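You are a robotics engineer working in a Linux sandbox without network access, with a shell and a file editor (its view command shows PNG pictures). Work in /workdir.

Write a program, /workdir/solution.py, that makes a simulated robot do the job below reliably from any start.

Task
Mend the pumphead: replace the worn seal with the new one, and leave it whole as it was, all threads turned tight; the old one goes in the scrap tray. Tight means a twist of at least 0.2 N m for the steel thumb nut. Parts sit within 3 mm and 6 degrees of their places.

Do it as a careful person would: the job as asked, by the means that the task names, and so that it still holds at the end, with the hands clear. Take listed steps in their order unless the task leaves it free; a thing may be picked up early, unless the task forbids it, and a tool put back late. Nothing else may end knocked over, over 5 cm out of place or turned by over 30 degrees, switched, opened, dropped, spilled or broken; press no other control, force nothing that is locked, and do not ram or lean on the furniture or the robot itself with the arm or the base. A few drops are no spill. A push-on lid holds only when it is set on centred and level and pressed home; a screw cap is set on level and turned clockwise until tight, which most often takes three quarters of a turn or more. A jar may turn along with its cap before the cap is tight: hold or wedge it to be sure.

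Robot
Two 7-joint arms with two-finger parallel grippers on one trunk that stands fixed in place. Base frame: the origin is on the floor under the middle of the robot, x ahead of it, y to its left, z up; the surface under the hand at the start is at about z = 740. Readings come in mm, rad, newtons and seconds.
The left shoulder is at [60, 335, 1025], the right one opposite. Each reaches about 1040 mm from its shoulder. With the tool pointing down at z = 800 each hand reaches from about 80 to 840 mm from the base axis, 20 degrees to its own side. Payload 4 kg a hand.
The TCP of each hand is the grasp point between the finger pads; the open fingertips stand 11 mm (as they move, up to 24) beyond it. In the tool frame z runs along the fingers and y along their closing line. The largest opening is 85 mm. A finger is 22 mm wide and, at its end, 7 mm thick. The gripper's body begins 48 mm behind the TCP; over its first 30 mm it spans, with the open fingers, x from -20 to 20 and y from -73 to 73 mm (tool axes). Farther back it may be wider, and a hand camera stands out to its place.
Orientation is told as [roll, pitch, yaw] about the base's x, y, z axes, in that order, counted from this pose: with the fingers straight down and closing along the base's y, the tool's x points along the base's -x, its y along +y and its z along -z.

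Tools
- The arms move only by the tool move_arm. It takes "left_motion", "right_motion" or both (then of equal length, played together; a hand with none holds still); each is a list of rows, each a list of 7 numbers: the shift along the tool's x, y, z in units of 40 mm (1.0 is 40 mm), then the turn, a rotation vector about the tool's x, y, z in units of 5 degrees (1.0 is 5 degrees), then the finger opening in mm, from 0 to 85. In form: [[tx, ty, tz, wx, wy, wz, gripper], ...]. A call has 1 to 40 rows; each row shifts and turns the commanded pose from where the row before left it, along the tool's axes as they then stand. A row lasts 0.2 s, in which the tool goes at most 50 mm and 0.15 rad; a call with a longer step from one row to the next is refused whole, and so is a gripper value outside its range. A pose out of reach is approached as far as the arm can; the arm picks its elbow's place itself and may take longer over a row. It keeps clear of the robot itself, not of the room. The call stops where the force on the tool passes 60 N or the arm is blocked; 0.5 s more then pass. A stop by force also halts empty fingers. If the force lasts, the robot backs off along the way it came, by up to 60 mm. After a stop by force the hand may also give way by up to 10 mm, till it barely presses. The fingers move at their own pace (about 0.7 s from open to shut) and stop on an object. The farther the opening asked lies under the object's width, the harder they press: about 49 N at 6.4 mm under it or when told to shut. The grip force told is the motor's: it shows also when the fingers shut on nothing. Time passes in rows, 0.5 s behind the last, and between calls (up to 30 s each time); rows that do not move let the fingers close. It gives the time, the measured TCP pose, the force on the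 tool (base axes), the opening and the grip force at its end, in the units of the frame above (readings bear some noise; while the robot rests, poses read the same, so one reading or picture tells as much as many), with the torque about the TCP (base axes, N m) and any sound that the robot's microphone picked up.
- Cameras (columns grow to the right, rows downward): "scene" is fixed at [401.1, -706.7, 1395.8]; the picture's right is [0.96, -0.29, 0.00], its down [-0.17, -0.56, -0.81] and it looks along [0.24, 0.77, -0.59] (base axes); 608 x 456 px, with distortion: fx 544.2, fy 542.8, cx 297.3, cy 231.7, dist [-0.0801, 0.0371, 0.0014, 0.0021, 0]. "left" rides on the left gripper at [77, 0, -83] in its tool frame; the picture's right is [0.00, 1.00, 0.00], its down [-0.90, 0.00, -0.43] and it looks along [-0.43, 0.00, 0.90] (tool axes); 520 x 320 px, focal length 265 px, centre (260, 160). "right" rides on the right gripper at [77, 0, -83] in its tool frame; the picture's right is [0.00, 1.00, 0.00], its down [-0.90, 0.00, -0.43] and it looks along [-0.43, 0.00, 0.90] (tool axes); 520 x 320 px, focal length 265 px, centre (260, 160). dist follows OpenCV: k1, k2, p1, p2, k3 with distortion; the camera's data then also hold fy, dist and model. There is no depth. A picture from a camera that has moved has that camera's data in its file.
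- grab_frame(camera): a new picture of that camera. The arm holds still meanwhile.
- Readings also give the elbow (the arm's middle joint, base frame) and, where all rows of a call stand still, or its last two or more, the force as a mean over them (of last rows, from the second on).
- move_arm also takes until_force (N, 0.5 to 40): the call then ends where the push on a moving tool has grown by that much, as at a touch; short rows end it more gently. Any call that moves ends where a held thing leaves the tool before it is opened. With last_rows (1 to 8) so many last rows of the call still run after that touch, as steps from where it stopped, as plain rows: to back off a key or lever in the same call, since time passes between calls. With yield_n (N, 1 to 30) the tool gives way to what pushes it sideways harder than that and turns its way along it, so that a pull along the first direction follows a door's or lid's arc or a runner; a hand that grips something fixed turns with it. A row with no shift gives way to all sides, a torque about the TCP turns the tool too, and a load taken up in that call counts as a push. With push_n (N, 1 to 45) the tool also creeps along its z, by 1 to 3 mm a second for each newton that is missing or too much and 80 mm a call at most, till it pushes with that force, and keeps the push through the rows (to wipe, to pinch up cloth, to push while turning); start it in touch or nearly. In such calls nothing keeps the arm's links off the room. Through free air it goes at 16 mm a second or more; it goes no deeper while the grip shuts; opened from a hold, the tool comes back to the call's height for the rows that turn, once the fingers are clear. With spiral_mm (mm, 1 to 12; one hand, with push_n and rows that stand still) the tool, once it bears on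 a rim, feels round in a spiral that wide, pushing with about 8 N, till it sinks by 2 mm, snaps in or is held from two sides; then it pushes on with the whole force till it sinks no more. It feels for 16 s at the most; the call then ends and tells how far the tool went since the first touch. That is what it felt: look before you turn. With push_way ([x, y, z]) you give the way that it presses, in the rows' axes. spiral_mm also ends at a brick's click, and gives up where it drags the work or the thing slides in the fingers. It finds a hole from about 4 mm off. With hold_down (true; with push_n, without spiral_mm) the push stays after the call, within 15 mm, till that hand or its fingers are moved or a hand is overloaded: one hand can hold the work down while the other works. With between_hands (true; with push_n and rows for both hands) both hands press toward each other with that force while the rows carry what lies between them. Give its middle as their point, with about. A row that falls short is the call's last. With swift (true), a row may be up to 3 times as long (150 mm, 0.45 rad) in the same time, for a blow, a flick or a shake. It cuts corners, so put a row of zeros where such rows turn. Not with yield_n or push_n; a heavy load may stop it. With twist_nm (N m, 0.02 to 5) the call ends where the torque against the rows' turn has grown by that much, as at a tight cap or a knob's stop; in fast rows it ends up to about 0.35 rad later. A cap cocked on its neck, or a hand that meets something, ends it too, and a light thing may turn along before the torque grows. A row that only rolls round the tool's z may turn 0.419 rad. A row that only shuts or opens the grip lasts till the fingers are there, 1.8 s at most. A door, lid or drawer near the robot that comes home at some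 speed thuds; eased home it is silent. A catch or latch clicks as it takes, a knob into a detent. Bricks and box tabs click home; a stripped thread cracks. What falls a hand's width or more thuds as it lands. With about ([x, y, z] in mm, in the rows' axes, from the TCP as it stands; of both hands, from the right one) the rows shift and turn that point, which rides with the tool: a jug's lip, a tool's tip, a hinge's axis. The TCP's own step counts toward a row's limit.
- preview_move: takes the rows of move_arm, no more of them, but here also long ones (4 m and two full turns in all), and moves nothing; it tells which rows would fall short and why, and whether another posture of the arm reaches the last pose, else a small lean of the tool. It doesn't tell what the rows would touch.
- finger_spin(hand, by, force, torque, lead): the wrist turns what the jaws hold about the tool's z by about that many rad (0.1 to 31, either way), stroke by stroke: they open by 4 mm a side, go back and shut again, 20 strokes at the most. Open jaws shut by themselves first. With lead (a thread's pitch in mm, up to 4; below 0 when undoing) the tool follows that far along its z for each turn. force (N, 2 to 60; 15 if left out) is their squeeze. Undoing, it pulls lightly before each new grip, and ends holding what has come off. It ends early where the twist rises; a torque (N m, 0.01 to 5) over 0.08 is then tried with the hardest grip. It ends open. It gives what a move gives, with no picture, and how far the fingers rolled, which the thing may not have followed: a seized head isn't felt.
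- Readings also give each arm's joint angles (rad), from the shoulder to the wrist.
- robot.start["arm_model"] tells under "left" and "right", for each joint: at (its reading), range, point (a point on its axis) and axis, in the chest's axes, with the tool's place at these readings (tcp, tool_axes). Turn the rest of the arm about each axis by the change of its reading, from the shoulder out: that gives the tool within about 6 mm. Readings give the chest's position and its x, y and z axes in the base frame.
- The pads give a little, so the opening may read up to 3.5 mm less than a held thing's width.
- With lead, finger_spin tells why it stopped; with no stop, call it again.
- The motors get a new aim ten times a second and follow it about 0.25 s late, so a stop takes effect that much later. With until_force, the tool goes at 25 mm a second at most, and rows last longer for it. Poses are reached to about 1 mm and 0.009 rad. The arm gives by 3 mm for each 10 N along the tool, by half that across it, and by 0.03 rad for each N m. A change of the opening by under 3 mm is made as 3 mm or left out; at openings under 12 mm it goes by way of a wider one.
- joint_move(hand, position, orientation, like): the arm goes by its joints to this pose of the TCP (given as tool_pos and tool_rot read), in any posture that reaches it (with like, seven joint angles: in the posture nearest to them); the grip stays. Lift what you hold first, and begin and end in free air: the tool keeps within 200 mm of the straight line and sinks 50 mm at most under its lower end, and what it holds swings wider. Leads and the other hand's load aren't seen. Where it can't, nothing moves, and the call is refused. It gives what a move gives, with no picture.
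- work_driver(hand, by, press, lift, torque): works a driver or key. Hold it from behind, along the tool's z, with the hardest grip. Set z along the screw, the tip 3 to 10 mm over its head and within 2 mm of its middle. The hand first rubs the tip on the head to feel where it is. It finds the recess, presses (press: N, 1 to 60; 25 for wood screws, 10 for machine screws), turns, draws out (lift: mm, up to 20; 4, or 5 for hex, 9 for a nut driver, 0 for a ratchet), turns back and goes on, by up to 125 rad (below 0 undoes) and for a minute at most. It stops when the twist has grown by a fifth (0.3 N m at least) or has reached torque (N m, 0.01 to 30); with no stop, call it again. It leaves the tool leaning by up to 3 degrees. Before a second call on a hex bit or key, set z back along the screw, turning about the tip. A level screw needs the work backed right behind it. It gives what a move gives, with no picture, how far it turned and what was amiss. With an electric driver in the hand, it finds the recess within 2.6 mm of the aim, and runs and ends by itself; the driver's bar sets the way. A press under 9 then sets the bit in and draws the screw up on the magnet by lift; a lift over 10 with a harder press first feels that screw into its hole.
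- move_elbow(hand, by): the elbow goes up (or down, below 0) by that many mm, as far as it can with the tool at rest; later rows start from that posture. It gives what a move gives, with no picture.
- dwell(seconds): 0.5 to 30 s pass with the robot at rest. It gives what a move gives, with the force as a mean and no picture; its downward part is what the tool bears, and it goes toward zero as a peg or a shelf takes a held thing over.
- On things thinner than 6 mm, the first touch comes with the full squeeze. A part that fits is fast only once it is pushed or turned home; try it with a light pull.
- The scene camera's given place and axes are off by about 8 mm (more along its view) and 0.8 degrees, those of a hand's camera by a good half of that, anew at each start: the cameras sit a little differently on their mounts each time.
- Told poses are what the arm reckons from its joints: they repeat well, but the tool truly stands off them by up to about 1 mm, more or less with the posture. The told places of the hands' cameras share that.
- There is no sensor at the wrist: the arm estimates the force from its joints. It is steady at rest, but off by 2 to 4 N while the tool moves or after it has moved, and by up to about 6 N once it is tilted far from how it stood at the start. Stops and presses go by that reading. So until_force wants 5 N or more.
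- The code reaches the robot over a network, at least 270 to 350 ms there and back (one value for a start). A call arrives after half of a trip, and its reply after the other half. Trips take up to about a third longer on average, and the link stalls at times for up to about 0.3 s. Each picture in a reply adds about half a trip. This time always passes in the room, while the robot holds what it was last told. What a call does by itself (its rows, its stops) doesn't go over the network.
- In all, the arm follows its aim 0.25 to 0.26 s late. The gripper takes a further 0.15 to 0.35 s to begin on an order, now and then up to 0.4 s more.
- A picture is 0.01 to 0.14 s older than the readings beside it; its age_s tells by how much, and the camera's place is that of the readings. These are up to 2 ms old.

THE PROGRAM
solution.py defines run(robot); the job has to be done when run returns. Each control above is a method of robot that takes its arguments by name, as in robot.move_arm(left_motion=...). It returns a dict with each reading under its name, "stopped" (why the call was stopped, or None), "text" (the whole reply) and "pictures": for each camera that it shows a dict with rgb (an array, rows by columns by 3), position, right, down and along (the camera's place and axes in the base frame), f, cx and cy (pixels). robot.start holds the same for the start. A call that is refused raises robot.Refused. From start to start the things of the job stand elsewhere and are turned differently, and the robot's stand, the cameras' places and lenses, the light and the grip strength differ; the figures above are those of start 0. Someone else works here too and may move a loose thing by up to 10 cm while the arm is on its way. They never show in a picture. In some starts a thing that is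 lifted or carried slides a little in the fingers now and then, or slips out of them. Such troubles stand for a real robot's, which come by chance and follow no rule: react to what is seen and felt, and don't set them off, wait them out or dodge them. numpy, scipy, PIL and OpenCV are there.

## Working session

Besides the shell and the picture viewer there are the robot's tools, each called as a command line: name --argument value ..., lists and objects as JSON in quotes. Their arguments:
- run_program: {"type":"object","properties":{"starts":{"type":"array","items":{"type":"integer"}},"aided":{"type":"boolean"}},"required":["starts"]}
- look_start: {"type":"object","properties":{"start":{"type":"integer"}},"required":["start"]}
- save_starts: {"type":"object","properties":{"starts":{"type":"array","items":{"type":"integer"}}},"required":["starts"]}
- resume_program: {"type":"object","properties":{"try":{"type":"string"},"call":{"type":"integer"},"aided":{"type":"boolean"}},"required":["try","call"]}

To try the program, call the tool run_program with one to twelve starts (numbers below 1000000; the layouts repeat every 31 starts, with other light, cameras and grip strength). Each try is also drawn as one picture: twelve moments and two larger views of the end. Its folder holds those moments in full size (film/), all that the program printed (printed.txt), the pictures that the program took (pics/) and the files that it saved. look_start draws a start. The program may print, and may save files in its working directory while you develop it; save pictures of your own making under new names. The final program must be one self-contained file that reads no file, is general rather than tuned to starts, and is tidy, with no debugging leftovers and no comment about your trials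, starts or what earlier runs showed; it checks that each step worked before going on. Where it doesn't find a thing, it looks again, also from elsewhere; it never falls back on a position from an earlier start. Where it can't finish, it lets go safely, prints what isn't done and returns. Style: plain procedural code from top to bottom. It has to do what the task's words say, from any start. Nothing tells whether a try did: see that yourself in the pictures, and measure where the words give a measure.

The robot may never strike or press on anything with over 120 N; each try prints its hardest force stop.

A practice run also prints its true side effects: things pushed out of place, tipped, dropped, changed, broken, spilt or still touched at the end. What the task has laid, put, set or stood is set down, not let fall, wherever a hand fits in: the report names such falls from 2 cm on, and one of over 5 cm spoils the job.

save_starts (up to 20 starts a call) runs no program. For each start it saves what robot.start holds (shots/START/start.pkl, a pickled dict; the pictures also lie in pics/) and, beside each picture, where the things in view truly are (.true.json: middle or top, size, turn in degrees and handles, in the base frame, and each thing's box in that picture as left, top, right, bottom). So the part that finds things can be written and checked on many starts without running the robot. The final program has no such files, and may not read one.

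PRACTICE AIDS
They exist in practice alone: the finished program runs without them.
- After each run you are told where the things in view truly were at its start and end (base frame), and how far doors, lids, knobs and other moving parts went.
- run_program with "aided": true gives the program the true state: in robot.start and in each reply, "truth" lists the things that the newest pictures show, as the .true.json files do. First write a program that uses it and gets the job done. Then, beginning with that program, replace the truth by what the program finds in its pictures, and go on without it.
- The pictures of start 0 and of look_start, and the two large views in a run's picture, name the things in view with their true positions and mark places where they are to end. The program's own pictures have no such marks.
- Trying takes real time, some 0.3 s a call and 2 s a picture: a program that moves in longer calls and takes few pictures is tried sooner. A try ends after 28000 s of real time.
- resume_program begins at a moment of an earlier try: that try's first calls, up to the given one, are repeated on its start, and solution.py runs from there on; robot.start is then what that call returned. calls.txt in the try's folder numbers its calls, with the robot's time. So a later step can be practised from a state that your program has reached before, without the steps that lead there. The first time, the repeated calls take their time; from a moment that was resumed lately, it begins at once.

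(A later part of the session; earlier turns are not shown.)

```bash
cd /workdir; sed -n 460,900p dev/main.py
```

```text
    start = pose_of(hand)
    goal = raised(goal, max(0, safe_heights(hand, goal)[0] - goal[2]))
    way = pulled_into_reach(hand, np.vstack([start, between(start, goal, 12)]))
    over = maximum_filter1d(safe_heights(hand, way), 3)
    way[:, 2] = np.minimum(np.maximum.accumulate(over), np.maximum.accumulate(over[::-1])[::-1])
    if over[0] > start[2] + 1:
        glide(hand, raised(start, over[0] - start[2]), 8)
    glide(hand, np.vstack([way[1:], goal]), 20)


# ---------------------------------------------------------------- seeing

def shades(rgb):
    """Red against green, blue against green and brightness, all as logarithms."""
    log = np.log(cv2.GaussianBlur(rgb.astype(np.float32), (0, 0), 1.0) + 10)
    return np.dstack([log[..., 0] - log[..., 1], log[..., 2] - log[..., 1], log[..., 1]])


def table_shade(rgb):
    """The shade of the green table, which fills most of a picture taken from high up."""
    pixels = shades(rgb)[:185].reshape(-1, 3)
    pixels = pixels[pixels[:, 2] > np.log(70)]
    greenness = -pixels[:, 0] - pixels[:, 1]
    return np.median(pixels[greenness > np.percentile(greenness, 40)], 0)


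def mount_camera(view, mount):
    """Corrects the told place of the camera by a shift and a turn along its own axes."""
    view.eye = view.told_eye + view.told_axes @ mount[:3]
    view.axes = view.told_axes @ Rotation.from_rotvec(mount[3:], degrees=True).as_matrix()


def project(view, points):
    local = (points - view.eye) @ view.axes
    return view.focal * local[..., :2] / np.maximum(local[..., 2:], 1.0) + view.middle


def sample(view, mask, points):
    """Reads a mask of the picture where these points show."""
    pixels = np.float32(project(view, points)).reshape(-1, points.shape[-2], 2)
    return cv2.remap(np.uint8(mask), pixels, None, cv2.INTER_NEAREST) > 0


def develop(hand, picture):
    """Makes a view of a picture: its camera, what the fingers leave clear, its colours and its edges."""
    view = SimpleNamespace(
        hand=hand, focal=picture["f"], middle=np.array([picture["cx"], picture["cy"]]) - 0.5,
        told_eye=np.array(picture["position"], float),
        told_axes=np.array([picture["right"], picture["down"], picture["along"]], float).T)
    mount_camera(view, now.mount[hand])
    rgb = picture["rgb"]

    clear = np.ones(rgb.shape[:2], np.uint8)
    position, axes = measured(hand)
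    for side in (1, -1):
        corners = project(view, position + finger_shape(min(85.0, opening_of(hand)), side) @ axes.T)
        cv2.fillConvexPoly(clear, cv2.convexHull(np.rint(corners).astype(np.int32)), 0)
    view.clear = cv2.erode(clear, np.ones((3, 3) if now.mount[hand].any() else (25, 25))) > 0

    red, blue, light = np.moveaxis(shades(rgb) - now.shade[hand], -1, 0)
    view.colour = {name: mask & view.clear for name, mask in {
        "table": (np.hypot(red, blue) < 0.06) & (light > -0.7),
        "board": (abs(red - 0.03) < 0.06) & (blue - red > 0.04) & (blue < 0.25) & (light < -0.25),
        "yellow": (blue < -0.25) & (red > 0.05) & (red < -blue),
        "brown": (red > 0.17) & (red < 0.45) & (blue < -0.03) & (blue > -red) & (light < -0.5),
        "blue": (blue > 0.32) & (red < -0.1),
        "red": (red > 0.6) & (blue > -0.2)}.items()}

    large = cv2.resize(rgb, None, fx=2, fy=2, interpolation=cv2.INTER_CUBIC).astype(np.float32)
    log = np.log(cv2.GaussianBlur(large, (0, 0), 1.2) + 40)
    dx, dy = cv2.Sobel(log, cv2.CV_32F, 1, 0) / 4, cv2.Sobel(log, cv2.CV_32F, 0, 1) / 4
    xx, xy, yy = (dx * dx).sum(2), (dx * dy).sum(2), (dy * dy).sum(2)
    crest = cv2.dilate(np.sqrt(xx + yy), np.ones((7, 7))) + 0.08
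    view.edges = np.dstack([xx, xy, yy, crest]) * np.kron(view.clear, np.ones((2, 2), np.float32))[..., None]
    return view


def look(hand):
    return develop(hand, now.robot.grab_frame(camera=hand)["pictures"][hand])


def match(views, edges, centres, axes):
    """Rates places of a model by the edges that the views show along it.

    The gain is for comparing places. The quality, from 0 to 1, is the share of edges found in the
    direction in which the fewest are found.
    """
    gain = found = wanted = 0
    for view in views:
        local = np.float32(edges.transpose(1, 0, 2))[:, None] @ np.float32(axes.transpose(0, 2, 1) @ view.axes)
        point = local[0] + np.float32((centres - view.eye) @ view.axes)[:, None]
        ray = point / np.maximum(point[..., 2:], 1)
        shows = np.minimum(np.einsum("mni,mni->mn", local[2], ray), np.einsum("mni,mni->mn", local[3], ray)) < -0.1
        x, y = np.moveaxis(local[1, ..., :2] - ray[..., :2] * local[1, ..., 2:], -1, 0)
        x, y = (x, y) / (np.hypot(x, y) + 1e-6)
        pixel = np.float32((ray[..., :2] * view.focal + view.middle) * 2 + 0.5)
        xx, xy, yy, crest = np.moveaxis(cv2.remap(view.edges, pixel, None, cv2.INTER_LINEAR), -1, 0)
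        along = xx * x * x + 2 * xy * x * y + yy * y * y
        edge = np.maximum(np.sqrt(np.maximum(xx + yy - along, 0)) - np.sqrt(np.maximum(along, 0)), 0)
        edge = (edge / (edge + 0.12) + 2 * edge / np.maximum(crest, 0.08)) / 3
        shows &= crest > 0
        gain = gain + ((edge - 0.15) * shows).mean(1) / len(views)
        ways = np.stack([x ** 4, y ** 4, (x + y) ** 4 / 4, (x - y) ** 4 / 4]) * shows
        found, wanted = found + (ways * edge).sum(2), wanted + ways.sum(2)
    return gain, (found / (wanted + len(edges) / 100)).min(0)


def fit(views, edges, place, spread, tries, shift_axes=LEVEL, turn_axes=LEVEL):
    """Finds the place of a model that matches best, within a spread of three shifts and three turns."""
    spread = np.array(spread, float)
    size = np.linalg.norm(edges[:, 0], axis=1).max()
    step = np.minimum(spread, np.repeat([1.5, np.degrees(2 / size)], 3))
    step[:3] = np.maximum(step[:3], spread[:3] / 5)
    centres, axes = np.array(place[0], float)[None], place[1][None]
    for parents, children, width in [(1, tries, spread)] + [
            (max(3, min(tries // 100, 40) >> k), 24, step * 0.75 ** k) for k in range(10)]:
        centres, axes = (np.repeat(a[:parents], children, 0) for a in (centres, axes))
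        noise = now.random.uniform(-1, 1, (len(centres), 6)) * width
        noise[::children] = 0
        centres = centres + noise[:, :3] @ shift_axes.T
        axes = Rotation.from_rotvec(noise[:, 3:] @ turn_axes.T, degrees=True).as_matrix() @ axes
        gain, quality = np.hstack([match(views, edges, centres[i:i + 500], axes[i:i + 500])
                                   for i in range(0, len(centres), 500)])
        best = np.arange(len(gain))
        if width is not spread:
            best = best[::children] + gain.reshape(-1, children).argmax(1)
        best = best[np.argsort(-gain[best])]
        centres, axes, gain, quality = centres[best], axes[best], gain[best], quality[best]
    return SimpleNamespace(place=(centres[0], axes[0]), gain=gain[0], quality=quality[0])


def spots(view, colour):
    """Pixels at the middles of a colour's patches or, for bare steel, of compact things with edges."""
    if colour:
        patches = cv2.morphologyEx(np.uint8(view.colour[colour]), cv2.MORPH_CLOSE, np.ones((9, 9)))
        _, _, stats, middles = cv2.connectedComponentsWithStats(patches)
        order = np.argsort(-stats[1:, cv2.CC_STAT_AREA])
        return middles[1:][order][stats[1:, cv2.CC_STAT_AREA][order] >= 15]
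    tensor = cv2.resize(view.edges[..., :3], None, fx=0.5, fy=0.5, interpolation=cv2.INTER_AREA)
    tensor = tensor / (tensor[..., :1] + tensor[..., 2:] + 0.02)
    sigma = 9 * view.focal / (view.eye[2] - now.table)
    xx, xy, yy = np.moveaxis(cv2.GaussianBlur(tensor, (0, 0), sigma), -1, 0)
    compact = (xx + yy) / 2 - np.hypot((xx - yy) / 2, xy)
    rows, columns = np.nonzero((compact == cv2.dilate(compact, np.ones((15, 15)))) & (compact > 0.03))
    return np.stack([columns, rows], 1)[np.argsort(-compact[rows, columns])]


def cast(view, pixels, height, rise):
    """Follows the pixels' rays until they are only the rise above the relief."""
    rays = np.c_[(pixels - view.middle) / view.focal, np.ones(len(pixels))] @ view.axes.T
    levels = np.linspace(view.eye[2] - rise, now.table - 0.1, 300)
    points = view.eye + rays[:, None] * ((levels + rise - view.eye[2]) / rays[:, 2:])[..., None]
    return points[np.arange(len(pixels)), (height[cell_of(points)] >= levels).argmax(1)]


def candidates(name, view):
    """For each spot that might be the mark of a part, the points on its ray where the mark could be."""
    thing = PARTS[name]
    pixels, height = spots(view, thing.colour), relief(name)
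    lows = cast(view, pixels, height, thing.size[2] / 2)
    highs = cast(view, pixels, cv2.dilate(height, disc(thing.size[0] / 2)), thing.size[2] / 2)
    return [np.linspace(low, high, int(np.linalg.norm(high - low) / 24 + 1.5)) for low, high in zip(lows, highs)
            if 280 < low[0] < 900 and abs(low[1]) < 540 and not now.tall[cell_of(low)]]


def has_colour(name, views, place):
    """Tells whether the views show one of the part's marks where it would be, or no colour on bare steel."""
    def share(colour, mark):
        around = block([-4] * 3, [4] * 3, 2) * (6 if name == "scrap tray" else 1)
        return max(sample(view, view.colour[colour], place[0] + place[1] @ mark + around).mean() for view in views)

    if PARTS[name].marks:
        return any(share(colour, mark) > 0.1 for colour, mark in PARTS[name].marks.items())
    return all(share(colour, CENTRE) < 0.3 for colour in ("yellow", "brown", "blue", "red"))


def is_other_part(name, centre):
    return any(np.linalg.norm(centre - place[0]) < (14 if name in NUTS and other in NUTS else 8)
               for other, place in now.place.items() if other not in (name, "scrap tray"))


def can_rest(name, place, slack):
    """Tells whether a part would be borne by something at this place without sinking into it."""
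    points = place[0] + PARTS[name].body @ place[1].T
    height, cells = relief(name), cell_of(points)
    solid = cv2.erode(height, disc(10 if PARTS[name].circular else 16))  # a block knocks small parts away
    below = cv2.dilate(height, disc(slack / 2))[cell_of(place[0])]
    return (place[0][2] - below < PARTS[name].size[0] / 2 + slack
            and (points[:, 2] - solid[cells]).min() > -slack
            and (points[:, 2] - cv2.dilate(height, disc(6))[cells]).min() < slack + 6)


def lies_in_the_open(name, centre):
    """Tells whether there was only bare table round a point, so that nothing else can pass for the part."""
    around = rectangle((centre, LEVEL), 20, 20)
    return now.bare[around].all() and (relief(name)[around] < now.table + 1).all()


def best_of(name, views, fits, slack):
    """The fits that can be this part, the best first. Bare steel is trusted more on the open table."""
    fits = [found for found in fits if has_colour(name, views, found.place)
            and not is_other_part(name, found.place[0]) and can_rest(name, found.place, slack)]
    for found in fits:
        trust = 1.6 if name in NUTS and lies_in_the_open(name, found.place[0]) else 1.0
        found.gain, found.quality = found.gain * trust * PARTS[name].boost, found.quality * trust
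    return sorted(fits, key=lambda found: -found.gain)


def identify(name, view, rays):
    """Fits a part on its way down onto its seat, and along each ray in the ways it can lie."""
    thing = PARTS[name]
    fits = []
    if thing.seat:
        seat, axes = seat_of(name, view.hand)
        fits.append(fit([view], thing.features, (seat + UP * 25, axes), (3, 3, 26, 0, 0, 3), 3000))
    edges = shifted(thing.features, -thing.mark)
    slack = 15 if name == "scrap tray" else 7
    for point in [point for ray in rays for point in ray]:
        sight = Rotation.align_vectors([point - view.eye], [UP])[0].as_matrix()
        for tip in thing.tips:
            spin = 0 if thing.circular and tip % 180 == 0 else 180
            found = fit([view], edges, (point, turn("x", tip)), (slack, slack, 14, 0, 0, spin),
                        (5000 if thing.circular else 10000) if spin else 1000, sight)
            found.place = found.place[0] - found.place[1] @ thing.mark, found.place[1]
            fits.append(found)
    return best_of(name, [view], fits, 12)


def look_at(name, point, other_than=None):
    """Takes a close picture of a point with the nearer hand, from a side that has a clear sight of it."""
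    hand = hand_for(point)
    yaws = np.arange(*yaw_range(hand, point), 10)
    poses = np.array([pose_at(point + UP * (65 + PARTS[name].size[0] / 2), yaw) for yaw in yaws])
    poses = pulled_into_reach(hand, poses)
    poses = raised(poses, np.maximum(0, 12 - headroom(poses, hand_shape(60), relief(), 14)))
    poses = pulled_into_reach(hand, poses)
    axes = tool_axes(poses)
    eyes = poses[:, :3] + axes @ EYE
    distance = np.linalg.norm(point - eyes, axis=1)
    off_axis = np.arccos(((point - eyes) * (axes @ GAZE)).sum(1) / distance)
    height = relief(name)
    top = point + UP * PARTS[name].size[2] / 2
    hidden = [np.mean([not in_sight(eye, top + side, height) for side in block((-7, -7, 0), (7, 7, 0), 14)])
              for eye in eyes]
    cost = distance / 50 + 3 * off_axis + abs(yaws - pose_of(hand)[3]) / 200 + 6 * np.array(hidden)
    if other_than:
        cost += 5 * (np.linalg.norm(eyes - other_than.eye, axis=1) < 85)
    travel(hand, poses[cost.argmin()], 60)
    return look(hand)


def fits_near(name, view, point, radius):
    rays = [ray for ray in candidates(name, view) if np.linalg.norm(ray - point, axis=1).min() < radius]
    return identify(name, view, rays[:6])


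def inspect(name, view, first):
    """Fits a part anew with a second picture from another side. Gives None if nothing is there."""
    thing = PARTS[name]
    views = [view, look_at(name, first.place[0], view)]
    mark = first.place[0] + first.place[1] @ thing.mark
    guesses = [first] + [found for view in views for found in fits_near(name, view, mark, 22)[:3]]
    wobble = 20 if thing.circular else 10
    fits = [fit(views, thing.features, guess.place, (4, 4, 5, wobble, wobble, 4), 3000) for guess in guesses]
    if thing.circular:
        centre = max(fits, key=lambda found: found.gain).place[0]
        fits.append(fit(views, thing.features, (centre, LEVEL), (4, 4, 4, 180, 180, 180), 20000))
    fits = best_of(name, views, fits, 5)
    if not fits:
        return None
    found = fit(views, thing.features, fits[0].place, (1, 1, 2, 4, 4, 2), 1000)
    centre, axes = found.place
    if name == "clamp bar" and axes[2, 2] < 0:
        found.place = centre, axes = centre, axes @ turn("x", 180)
    level = fit(views, thing.features, (centre, turn("z", heading(axes[:, 0]))), (2, 2, 4, 0, 0, 2), 1000)
    found = level if level.gain > (0.92 if axes[2, 2] > 0.95 else 1.0) * found.gain else found
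    return found if best_of(name, views, [found], 7) and found.quality > 0.2 and found.gain > 0.1 else None


def confirm(name, view):
    """Tells if a part that has not been disturbed is still where it was."""
    thing = PARTS[name]
    found = fit([view], thing.edges, now.place[name], (4, 4, 0, 0, 0, 0 if thing.circular else 5), 1000)
    if found.quality < (0.2 if is_seated(name) else 0.3) or not has_colour(name, [view], found.place):
        return False
    now.place[name] = found.place
    return True


def track_pump(view):
    """Follows the pump if a knock has shifted it."""
    centre, axes = now.pump[view.hand]
    still = fit([view], BASE_EDGES, (centre, axes), (0.3, 0.3, 0, 0, 0, 0.2), 50)
    moved = fit([view], BASE_EDGES, (centre, axes), (8, 8, 0, 0, 0, 6), 3000)
    if moved.quality > 0.2 and moved.gain > 1.25 * still.gain:
        seated = [name for name in now.place if is_seated(name)]
        shift, twist = moved.place[0] - centre, moved.place[1] @ axes.T
        now.pump = {hand: (centre + shift, twist @ axes) for hand, (centre, axes) in now.pump.items()}
        now.place.update({name: seat_of(name, view.hand) for name in seated})


def search(name, view, centre, widely):
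    """Yields what inspections find: first in the given view, then from stations ever farther away."""
    fits = [found for found in fits_near(name, view, centre, 130) if found.quality > 0.2]
    if fits:
        yield inspect(name, view, fits[0])
    if not widely:
        return
    stations = [np.array([x, y, now.table + 180]) for x in (380, 540, 700) for y in (-390, -130, 130, 390)]
    stations.sort(key=lambda station: np.linalg.norm(station - centre))
    for station in [centre * [1, 1, 0] + UP * (now.table + 180)] + stations:
        hand = hand_for(station)
        for winding in (15, 195):
            yaw = heading(station - SHOULDER[hand]) + SIDE[hand] * winding
            travel(hand, pose_at(station, yaw), 85)
            wide, tried = look(hand), []
            for found in identify(name, wide, candidates(name, wide)[:12]):
                point = found.place[0]
                if found.quality > 0.2 and len(tried) < 2 and all(np.linalg.norm(point - t) > 30 for t in tried):
                    tried.append(point)
                    view = look_at(name, point)
                    yield inspect(name, view, (fits_near(name, view, point, 50) + [found])[0])


def find(name, widely=True):
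    """Finds a part where it is thought to be, or else searches. A faint fit counts only as a last resort."""
    centre = now.place[name][0]
    view = look_at(name, centre)
    if np.linalg.norm((centre - now.pump[view.hand][0])[:2]) < 40:
        track_pump(view)
    if name in now.sure and confirm(name, view):
        return
    now.sure.discard(name)
    faint = []
    for found in filter(None, search(name, view, centre, widely)):
        if found.gain > 0.135:
            now.place[name] = found.place
            now.sure.add(name)
            return
        faint.append(found)
    if widely and not faint:
        raise Unfinished(f"the {name} was not found")
    if widely:
        now.place[name] = max(faint, key=lambda found: found.gain).place
        now.sure.add(name)


# ---------------------------------------------------------------- getting to know the bench

def seat_of(name, hand):
    centre, axes = now.pump[hand]
    return centre + axes @ PARTS[name].seat, axes


def find_pump(views):
    """The pump is the blue patch round which its edges fit best; the leaflet only shows pictures of it."""
    flat = np.full(CELLS.shape[:2], now.table)
    fits = [fit([view], PUMP_EDGES, (point - UP * 92, LEVEL), (14, 14, 6, 0, 0, 90), 15000)
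            for view in views for point in cast(view, spots(view, "blue")[:3], flat, 92)]
    best = max(fits, key=lambda found: found.quality, default=None)
    return best.place if best and best.quality > 0.24 else None


def survey():
    """Looks the bench over from high up with both hands, until the pump is found."""
    views = [develop(hand, now.robot.start["pictures"][hand]) for hand in SIDE]
    for hand in SIDE:
        unfold(hand)
    for y, twist in ((150, 15), (20, 60), (300, 100)):
        fresh = []
        for hand in SIDE:
            for x in (670, 470):
                station = np.array([x, y * SIDE[hand], now.table + 235])
                travel(hand, pose_at(station, heading(station - SHOULDER[hand]) + SIDE[hand] * twist))
                fresh.append(look(hand))
        views += fresh
        place = find_pump(fresh)
        if place:
            now.pump = {hand: (place[0] * [1, 1, 0] + UP * now.table, place[1]) for hand in SIDE}
            now.place = {name: seat_of(name, now.hand) for name in ("head block", "clamp bar") + NUTS}
            return views
    raise Unfinished("the pump was not found")


def circle_pump(hand, windings):
    """Takes pictures of the pump from all round."""
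    centre = now.pump[hand][0]
    views = []
    for winding in windings:
        yaw = heading(centre - SHOULDER[hand]) + SIDE[hand] * winding
        travel(hand, pose_at(centre + UP * 160, yaw), 70)
        views.append(look(hand))
    return views


def feel_height():
    """Touches the top of a nut, which tells the height of the table."""
    hand = hand_for(now.pump[now.hand][0])
    nut = min((now.place[name][0] for name in NUTS), key=lambda at: np.linalg.norm(at - SHOULDER[hand]))
    pose = pose_at(nut + UP * (7.5 + finger_length(0)), pose_of(hand)[3])
    travel(hand, raised(pose, 15), 0)
    set_fingers(hand, 0)
    error = lower(hand, pose, past=15)
    if abs(error) > 12:
        raise Unfinished("the pump is not where it was seen")
    glide(hand, raised(pose, 25))
    now.table += error
    now.pump = {hand: (centre + UP * error, axes) for hand, (centre, axes) in now.pump.items()}


def calibrate(hand, views):
    """Solves for the camera's mount and the pump's place from its screws and nuts. Tells if that worked."""
    height = relief()
    sightings = []
    for view in views:
        centre, axes = fit([view], PUMP_EDGES, now.pump[hand], (14, 14, 10, 0, 0, 3), 8000).place
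        for edges, at in LANDMARKS:
            if edges is SCREW and not in_sight(view.eye, now.pump[hand][0] + now.pump[hand][1] @ at, height):
                continue
            found = fit([view], edges, (centre + axes @ at, LEVEL), (2, 2, 0, 0, 0, 0), 200)
            if found.quality > 0.35:
                at, seen = at + UP * edges[0, 0, 2], found.place[0] + UP * edges[0, 0, 2]
                sightings.append((view, at, project(view, seen)))
    if len(sightings) < 12:
        return False

    def pump_of(x):
        return now.pump[hand][0] + [x[6], x[7], 0], turn("z", x[8]) @ now.pump[hand][1]

    def misses(x):
        centre, axes = pump_of(x)
        for view in views:
            mount_camera(view, x[:6])
        errors = [project(view, centre + axes @ at) - pixel for view, at, pixel in sightings]
        return np.r_[np.ravel(errors), x[:6] * [0.03, 0.03, 0.03, 0.3, 0.3, 0.3]]

    rough = least_squares(misses, np.zeros(9), loss="soft_l1").x
    best = least_squares(misses, rough, loss="cauchy", f_scale=0.4).x
    if np.median(abs(misses(best))) > 0.5:
        return False
    now.mount[hand], now.pump[hand] = best[:6], pump_of(best)
```

```bash
cd /workdir; sed -n 900,1345p dev/main.py
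```

```text
    now.mount[hand], now.pump[hand] = best[:6], pump_of(best)
    return True


def face_inlet(views):
    """Turns the pump's x axis toward its blue inlet, away from the red outlet."""
    for _ in range(2):
        centre, axes = seat_of("head block", now.hand)
        port = centre + axes @ PARTS["head block"].mark + block([-3] * 3, [3] * 3, 2)
        blue, red = (sum(sample(view, view.colour[colour], port).sum() for view in views)
                     for colour in ("blue", "red"))
        if blue > red:
            return
        now.pump = {hand: (centre, axes @ turn("z", 180)) for hand, (centre, axes) in now.pump.items()}
    raise Unfinished("the ports of the head block were not seen")


def learn_bench():
    """Finds the pump, calibrates both cameras, maps the bench and finds the tray and the new seal."""
    views = survey()
    near = hand_for(now.pump[now.hand][0])
    hands = sorted(SIDE, key=lambda hand: hand == near)
    close = {hand: circle_pump(hand, (30, 120, 210, 300)) for hand in hands}
    feel_height()
    for hand in hands:
        if not calibrate(hand, close[hand]):
            close[hand] += circle_pump(hand, (255, 165, 75))
            if not calibrate(hand, close[hand]):
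                raise Unfinished(f"the {hand} camera could not be calibrated")
    views += close["left"] + close["right"]
    for view in views:
        mount_camera(view, now.mount[view.hand])
    face_inlet(close[near])
    now.place = {name: seat_of(name, near) for name in ("worn seal", "head block", "clamp bar") + NUTS}
    now.sure = set(now.place)

    map_bench(views)
    for name in ("scrap tray", "new seal"):
        fits = [found for view in views for found in identify(name, view, candidates(name, view)[:2])]
        best = max(fits, key=lambda found: found.gain, default=None)
        centre, axes = best.place if best else now.pump[near]  # if unseen, it is sought from the pump outward
        now.place[name] = centre, axes if name == "scrap tray" else LEVEL
    find("scrap tray")
    find("new seal")


# ---------------------------------------------------------------- taking and putting

def all_poses(hand, points, yaws, tilts):
    """Every combination, with the yaws brought into the wrist's range."""
    poses = np.array([[*point, *angles] for point in points for angles in product(yaws, tilts)], float)
    lowest = heading(poses[:, :3] - SHOULDER[hand]) + (-10 if hand == "left" else -350)
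    poses[:, 3] = lowest + (poses[:, 3] - lowest) % 360
    return poses


def awkwardness(hand, poses, shape, height):
    """The cost of passing close to things, of straining the arm and of repeating a pose that has failed."""
    cost = sum(np.clip(-headroom(poses, shape, height, margin), 0, 3) for margin in (5, 9, 16)) / 6
    cost += abs(poses[:, 4]) / 10 + abs(poses[:, 3] - pose_of(hand)[3]) / 500
    cost += np.maximum(0, wrist_bend(hand, raised(poses, 100)) - 100) / 5
    cost += np.maximum(0, 380 - np.linalg.norm(wrist_of(hand, poses), axis=1)) / 50
    repeats = 0
    for failed in now.failed:
        alike = np.cos(np.radians(poses[:, 3] - failed[3]))
        repeats += (alike ** 8 * 2 + (alike > 0.9)) * (np.linalg.norm(poses[:, :3] - failed[:3], axis=1) < 40)
    return cost + repeats ** 2 / 2 + 1000 * ~(in_reach(hand, poses) & in_reach(hand, raised(poses, 25)))


def plan_grasp(name, hand, lengthwise):
    """Plans how a hand takes a part. Gives the cost, the pose and how the part will be held.

    Lengthwise, the fingers close along the axis about which the part topples, so that tilting the
    tool can turn it upright. Crosswise, it stays as it lies.
    """
    thing = PARTS[name]
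    centre, axes = seat_of(name, hand) if is_seated(name) else now.place[name]
    disc_lies_flat = thing.circular and abs(axes[2, 2]) > 0.98
    if thing.circular and not disc_lies_flat:
        axes = axes @ turn("z", heading(axes[2]) - 90)
    toppled = np.degrees(np.arctan2(axes[2, 1], axes[2, 2]))
    tip = 90 * round(toppled / 90)
    width, depth = thing.size[[2, 1] if tip % 180 else [1, 2]]
    bite, slack = thing.bite, 21  # how far the fingers reach past the centre, and may stand beside it
    if thing.circular:
        depth, slack = thing.size[2], 9 if disc_lies_flat else 11
    if lengthwise and thing.circular:
        tip, width = 0, thing.size[0]
    elif lengthwise:
        tip, width, bite, slack = 0, BLOCK_LENGTH, min(bite, 7 - depth / 2), 11  # clear of the ports
    axes = axes @ turn("x", -tip)
    closing = axes[:, 0 if lengthwise else 1]

    skews = range(-90, 90, 10) if disc_lies_flat else range(-24, 25, 12) if thing.circular else [0]
    yaws = heading(closing) + np.add.outer([90, 270], skews if lengthwise else [0]).ravel()
    centred = all_poses(hand, [centre], yaws, (0, 10, 20, 30, -10, -20, -30, -45))
    beside = np.repeat([by for by in (0, 5, -5, 8, -8, 10.5, -10.5, 20, -20) if abs(by) < slack], len(centred))
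    poses = np.resize(centred, (len(beside), 5))
    tool, length = tool_axes(poses), finger_length(width)
    poses[:, :3] -= tool[:, :, 2] * (length - bite) + tool[:, :, 0] * beside[:, None]

    shape = np.vstack([hand_shape(width + CLEARANCE), finger_shape(width, 1), finger_shape(width, -1)])
    height = relief(name)
    rise = np.maximum(0, 1.5 - headroom(poses, shape, height, 2))
    poses = raised(poses, rise)
    offset = np.einsum("nij,ni->nj", tool, centre - poses[:, :3])
    short = offset[:, 2] - length
    lean = np.degrees(np.arctan2(-tool[:, :, 0] @ axes[:, 2], -tool[:, :, 2] @ axes[:, 2]))
    turning = abs(lean) / 10 + abs(lean - lean.clip(*TILTS)) / 2
    misses = (short > depth / 2 - 2) | (abs(offset[:, 0]) > slack) | (abs(closing[2]) > 0.6)
    cost = (awkwardness(hand, poses, shape, height) + rise + abs(offset[:, 0]) / 4 + turning - turning.min()
            + 10 * np.maximum(0, short + min(0, bite)) + 1000 * misses)
    if not disc_lies_flat:
        cost += 100 * (1 - abs(tool[:, :, 1] @ closing) / np.hypot(*closing[:2]))
    best = cost.argmin()
    facing = 90 * lengthwise + 180 * (tool[best, :, 1] @ closing < 0)
    hold = SimpleNamespace(name=name, width=width, offset=offset[best], lean=lean[best], facing=facing, tip=tip)
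    detour = lengthwise != (thing.circular or abs(toppled) > 20)
    return cost[best] + 30 * detour, poses[best], hold


def free_spots(name, hand, near):
    """Open places on the bare table, close to a point, where the part can be taken up again."""
    free = now.bare & (relief(name) < now.table + 1)
    room = cv2.distanceTransform(np.uint8(free), cv2.DIST_L2, 5) * CELL
    usable = (room > PARTS[name].size[0] / 2 + 34) & (CELLS[..., 0] > 370)
    goal = now.place["scrap tray"][0] if name == "worn seal" else seat_of(name, hand)[0]
    for user in (hand, hand_for(goal)):
        distance = np.linalg.norm(CELLS - SHOULDER[user][:2], axis=-1)
        usable &= (distance > 330) & (distance < 660)
    points = CELLS[::5, ::5][usable[::5, ::5]]
    points = points[np.argsort(np.linalg.norm(points - near[:2], axis=1))[:60:6]]
    return np.c_[points, np.full(len(points), now.table)]


def plan_release(hand, hold, goal, near):
    """The pose at which a held part rests at its goal, or None if the hand cannot bring it there.

    Aside, a part that is not upright is turned toward upright as far as the hand can.
    """
    thing = PARTS[hold.name]
    yaws = heading(now.pump[hand][1][:, 0]) + np.arange(0, 360, 15)
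    if goal == "seat":
        points, tilts = [seat_of(hold.name, hand)[0] + UP * THREAD * (hold.name in NUTS)], [hold.lean]
        if not thing.circular:
            yaws = yaws[0] - hold.facing + np.array([0, 180] if hold.name == "clamp bar" else [0])
        if abs(hold.lean) > 15 or hold.tip or hold.width != thing.size[1] or abs(hold.offset[0]) > 9:
            return None
    elif goal == "tray":
        centre, axes = now.place["scrap tray"]
        points = [centre + axes @ (x, y, -7) for x, y in ((0, 0), (20, 0), (-20, 0), (0, 12), (0, -12))]
        tilts = (0, 8, 16, 24, -8, -16, -24)
    else:
        points = free_spots(hold.name, hand, near)
        tilts = np.clip(hold.lean, *TILTS) * np.array([1, 0.5, 0] if abs(hold.lean) > 15 else [1])
        if not len(points):
            return None
    poses = all_poses(hand, points, yaws, tilts)
    tool = tool_axes(poses)
    cost = np.linalg.norm(poses[:, :2] - points[0][:2], axis=1) / 30
    if goal == "aside":
        cost += abs(poses[:, 4] - tilts[0]) / 2
    poses[:, :3] -= tool @ hold.offset
    if goal != "seat":
        poses[:, 2] -= (tool[:, 2] @ (held_shape(hold) - hold.offset).T).min(1)

    shape = hand_shape(hold.width + CLEARANCE)
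    height = relief(hold.name)
    rise = np.maximum(0, -headroom(poses, shape, height, 2))
    poses = raised(poses, rise)
    cost += awkwardness(hand, poses, shape, height) + rise + 1000 * (rise > (3 if goal == "seat" else 8))
    return poses[cost.argmin()] if cost.min() < 1000 else None


def grasp(hand, width):
    """Shuts the fingers and checks by their opening that they have the part."""
    set_fingers(hand, 0)
    if not -4.5 < opening_of(hand) - width < 2.5:
        set_fingers(hand, width + CLEARANCE)
        raise Mishap("the fingers did not close on it")


def loose_things(but):
    return [name for name in PARTS if name != but and not is_seated(name)]


def take(name, goal):
    """Grips a part in the best way there is, or else a neighbour that is in the way. Tells if it could."""
    neighbours = [other for other in loose_things(name) if other not in ("worn seal", "scrap tray")
                  and np.linalg.norm(now.place[other][0] - now.place[name][0]) < 80]
    plans = []
    for other, hand, lengthwise in product([name] + neighbours, SIDE, (True, False)):
        cost, pose, hold = plan_grasp(other, hand, lengthwise)
        cost += 35 if other != name else 2 * (plan_release(hand, hold, goal, pose) is None)
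        plans.append((cost + 0.3 * (hand != now.hand), hand, pose, hold))
    cost, hand, pose, hold = min(plans, key=lambda plan: plan[0])
    if cost >= 1000:
        return False
    now.failed.append(pose)
    now.sure.discard(hold.name)
    now.done.discard(hold.name)
    travel(hand, pose, hold.width + CLEARANCE)
    set_fingers(hand, hold.width + CLEARANCE)
    if lower(hand, pose) > 3:
        raise Mishap("the fingers landed on something")
    grasp(hand, hold.width)
    now.failed.pop()
    now.hold = hold
    return True


def measure_hold(view):
    """Finds how the part sits between the fingers now. The more it would have moved, the better it must fit."""
    hold, edges = now.hold, PARTS[now.hold.name].edges
    position, axes = measured(view.hand)
    place = position + axes @ hold.offset, axes @ held_axes(hold)
    steady = fit([view], edges, place, (2.5, 1.5, 0, 0, 0, 0), 200, axes, axes)
    sagged = fit([view], edges, place, (0, 1.5, 7, 0, 8, 0), 2000, axes, axes)
    slid = fit([view], edges, place, (9, 1.5, 7, 0, 25, 0), 15000, axes, axes)
    found = (steady, sagged, slid)[np.argmax([steady.gain, sagged.gain / 1.15, slid.gain / 1.7])]
    if found.quality > 0.2:
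        hold.offset = axes.T @ (found.place[0] - position) * [1, 0, 1]
        hold.lean += Rotation.from_matrix(found.place[1] @ place[1].T).as_rotvec(degrees=True) @ axes[:, 1]


def push_home(hand, pose):
    """Lowers the held part onto the studs or the piston, feeling for the hole if it catches."""
    for _ in range(3):
        if lower(hand, pose, past=6) < 2.5:
            break
        play(hand, np.zeros((2, 6)), push_n=10, spiral_mm=4)
        pose = np.r_[measured(hand)[0][:2], pose[2:]]
        if measured(hand)[0][2] - pose[2] < 2.5:
            break
        play(hand, np.tile([0, 0, -4, 0, 0, 0], (4, 1)))
        now.aim[hand] = measured(hand)
    else:
        raise Mishap("it did not go down onto its seat")
    if now.hold.name not in NUTS:
        lower(hand, pose, past=9, force=18 if now.hold.name == "new seal" else 8)


def put(goal):
    """Puts the held part on its seat, in the tray or aside. Tells if this hand could do that."""
    hand, name = now.hand, now.hold.name
    for checked in (False, True):
        pose = plan_release(hand, now.hold, goal, pose_of(hand))
        if pose is None:
            return False
        carry(hand, pose)
        if not checked:
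            view = look(hand)
            measure_hold(view)
            if goal == "seat":
                track_pump(view)
    now.failed.append(pose)
    if goal == "seat":
        push_home(hand, pose)
    elif lower(hand, pose, past=10) > 8:
        now.bare[rectangle((pose[:3], LEVEL), 50, 50)] = False
        raise Mishap("something is in the way under it")
    now.failed.pop()

    hold, now.hold = now.hold, None
    position, axes = measured(hand)
    centre = position + axes @ hold.offset
    centre[2] = {"aside": now.table, "tray": now.table + 4}.get(goal, 0) + PARTS[name].size[2] / 2
    now.place[name] = seat_of(name, hand) if goal == "seat" else (centre, turn("z", pose[3] + hold.facing))
    set_fingers(hand, hold.width + CLEARANCE)
    if abs(hold.lean - pose[4]) < 10 and not hold.tip:
        now.sure.add(name)
    if goal == "seat" and name in NUTS:
        screw_on(hand, name)
    if goal != "aside":
        now.done.add(name)
    return True


# ---------------------------------------------------------------- the thumb nuts

def grip_nut(hand, name, risen, yaw):
    """Opens the fingers, swings round to a yaw and grips a nut that stands some way up its stud."""
    pose = pose_at(seat_of(name, hand)[0] + UP * (risen + 20.5), yaw)
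    set_fingers(hand, NUT_WIDTH + CLEARANCE)
    glide(hand, pose_at(pose, pose_of(hand)[3]))
    roll(hand, yaw)
    glide(hand, pose)
    grasp(hand, NUT_WIDTH)


def unscrew(name):
    """Turns a nut off its stud stroke by stroke, until it follows a light pull."""
    hand = hand_for(now.place[name][0])
    centre = seat_of(name, hand)[0]
    first, last = yaw_range(hand, centre)
    pose = pose_at(centre + UP * 21, first)
    travel(hand, pose, NUT_WIDTH + CLEARANCE)
    if lower(hand, pose) > 3:
        raise Mishap("the fingers landed on something")
    now.sure.discard(name)
    now.done.discard(name)
    risen, stroke = 0.0, PITCH * (last - first) / 360
    for _ in range(16):
        grip_nut(hand, name, risen, first)
        roll(hand, last, stroke)
        risen = min(risen + stroke, THREAD)
        if risen > THREAD - 2:
            before, pose = measured(hand)[0][2], pose_of(hand)
            follow(hand, between(pose, raised(pose, 4.5), 1.5))
            if measured(hand)[0][2] - before > 2.5:
                now.hold = SimpleNamespace(name=name, width=NUT_WIDTH, offset=UP * 20.5, lean=0.0, facing=0, tip=0)
                return
            follow(hand, [pose])
    set_fingers(hand, NUT_WIDTH + CLEARANCE)
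    raise Unfinished(f"the {name} does not come off")


def screw_on(hand, name):
    """Turns a nut down stroke by stroke, until it resists the twist right after three fresh grips."""
    last, first = yaw_range(hand, seat_of(name, hand)[0])
    risen, firm = THREAD, 0
    for _ in range(30):
        grip_nut(hand, name, risen, first)
        if risen > THREAD - 1.5:
            follow(hand, [raised(pose_of(hand), -2)])
        stopped = roll(hand, last, -PITCH * (first - last) / 360, twist_nm=TWIST)
        yaw = pose_of(hand)[3]
        if stopped:
            roll(hand, max(last, yaw - 40))
        risen = max(0.0, risen - PITCH * (first - pose_of(hand)[3]) / 360)
        firm = firm + 1 if stopped and first - yaw < 25 else 0
        if firm == 3:
            break
    set_fingers(hand, NUT_WIDTH + CLEARANCE)
    if firm < 3 or risen > 2:
        raise Mishap("it did not run down its stud and tighten")


# ---------------------------------------------------------------- the job

def is_seated(name):
    centre, axes = now.place[name]
    if not PARTS[name].seat:
        return False
    seat, pump = seat_of(name, hand_for(centre))
    return (np.linalg.norm(centre - seat) < 3 and axes[2, 2] > 0.99
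            and (name != "head block" or axes[:, 0] @ pump[:, 0] > 0))


def has_arrived(name, goal):
    centre = now.place[name][0]
    if goal == "seat":
        return is_seated(name)
    if goal == "tray":
        middle, axes = now.place["scrap tray"]
        return (abs(axes.T @ (centre - middle)) < (52, 37, 8)).all()
    return centre[2] < now.table + 40


def is_on_stud(name):
    centre = now.place[name][0]
    return name in NUTS and (abs(centre - seat_of(name, hand_for(centre))[0]) < (4, 4, THREAD + 3)).all()


def bring(name, goal):
    """Takes a part to its goal ("aside", "tray" or "seat"), again if need be, until it is seen there.

    One that has only fallen into its place is taken up and set down properly.
    """
    upset = False
    for _ in range(16):
        try:
            if now.hold and not put("aside"):
                raise Unfinished(f"there is no room for the {now.hold.name}")
            if goal == "tray":
                find("scrap tray")
            find(name)
            for other in loose_things(name) if upset else ():
                find(other, widely=False)  # it may have been knocked away
            upset = False
            if has_arrived(name, goal) and (goal == "aside" or name in now.done):
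                return
            if is_on_stud(name):
                unscrew(name)
            elif not take(name, goal):
                if has_arrived(name, goal):
                    return
                raise Unfinished(f"the {name} lies where the fingers cannot take it")
            if now.hold.name == name:
                put(goal)
        except Mishap as mishap:
            print(f"The {name}: {mishap}.")
            upset = True
    raise Unfinished(f"the {name} could not be brought to its place")


def withdraw():
    """Sets down what is still held and takes the hand away."""
    for _ in range(3):
        try:
            if now.hold and not put("aside"):
                lower(now.hand, pose_of(now.hand), past=now.aim[now.hand][0][2] - now.table)
                now.hold = None
                set_fingers(now.hand, 50)
            travel(now.hand, REST[now.hand], 85)
            return
        except (Mishap, now.robot.Refused) as mishap:
            print(f"While withdrawing: {mishap}.")


def begin(robot):
    now.robot, now.reading = robot, robot.start
    now.random = np.random.default_rng(0)
    now.hand, now.hold = "right", None
    now.aim = {hand: measured(hand) for hand in SIDE}
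    now.grip = {hand: 85 for hand in SIDE}
    now.mount = {hand: np.zeros(6) for hand in SIDE}
    now.shade = {hand: table_shade(robot.start["pictures"][hand]["rgb"]) for hand in SIDE}
    now.table, now.ground = 740.0, np.zeros(CELLS.shape[:2], np.float32)
    now.pump, now.place = {}, {}  # the pump's place as each hand sees it, and the places of the parts
    now.sure = set()              # parts that have not been disturbed since they were seen or set down
    now.done = set()              # parts that a hand has set down at their goal, and tightened there
    now.failed = []               # poses at which taking or putting went wrong


def run(robot):
    steps = [("inlet nut", "aside"), ("outlet nut", "aside"), ("clamp bar", "aside"), ("head block", "aside"),
             ("worn seal", "tray"), ("new seal", "seat"), ("head block", "seat"), ("clamp bar", "seat"),
             ("outlet nut", "seat"), ("inlet nut", "seat")]
    begin(robot)
    try:
        learn_bench()
        while steps:
            bring(*steps[0])
            steps.pop(0)
        steps = [("worn seal", "tray")]
        bring(*steps[0])  # a last look that it still lies there
        print("The seal is replaced, the nuts are tight and the worn seal lies in the scrap tray.")
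    except (Unfinished, Mishap, robot.Refused) as trouble:
        print(f"Stopped: {trouble}. Not done: " + ", ".join(f"{name} ({goal})" for name, goal in steps) + ".")
    withdraw()
```

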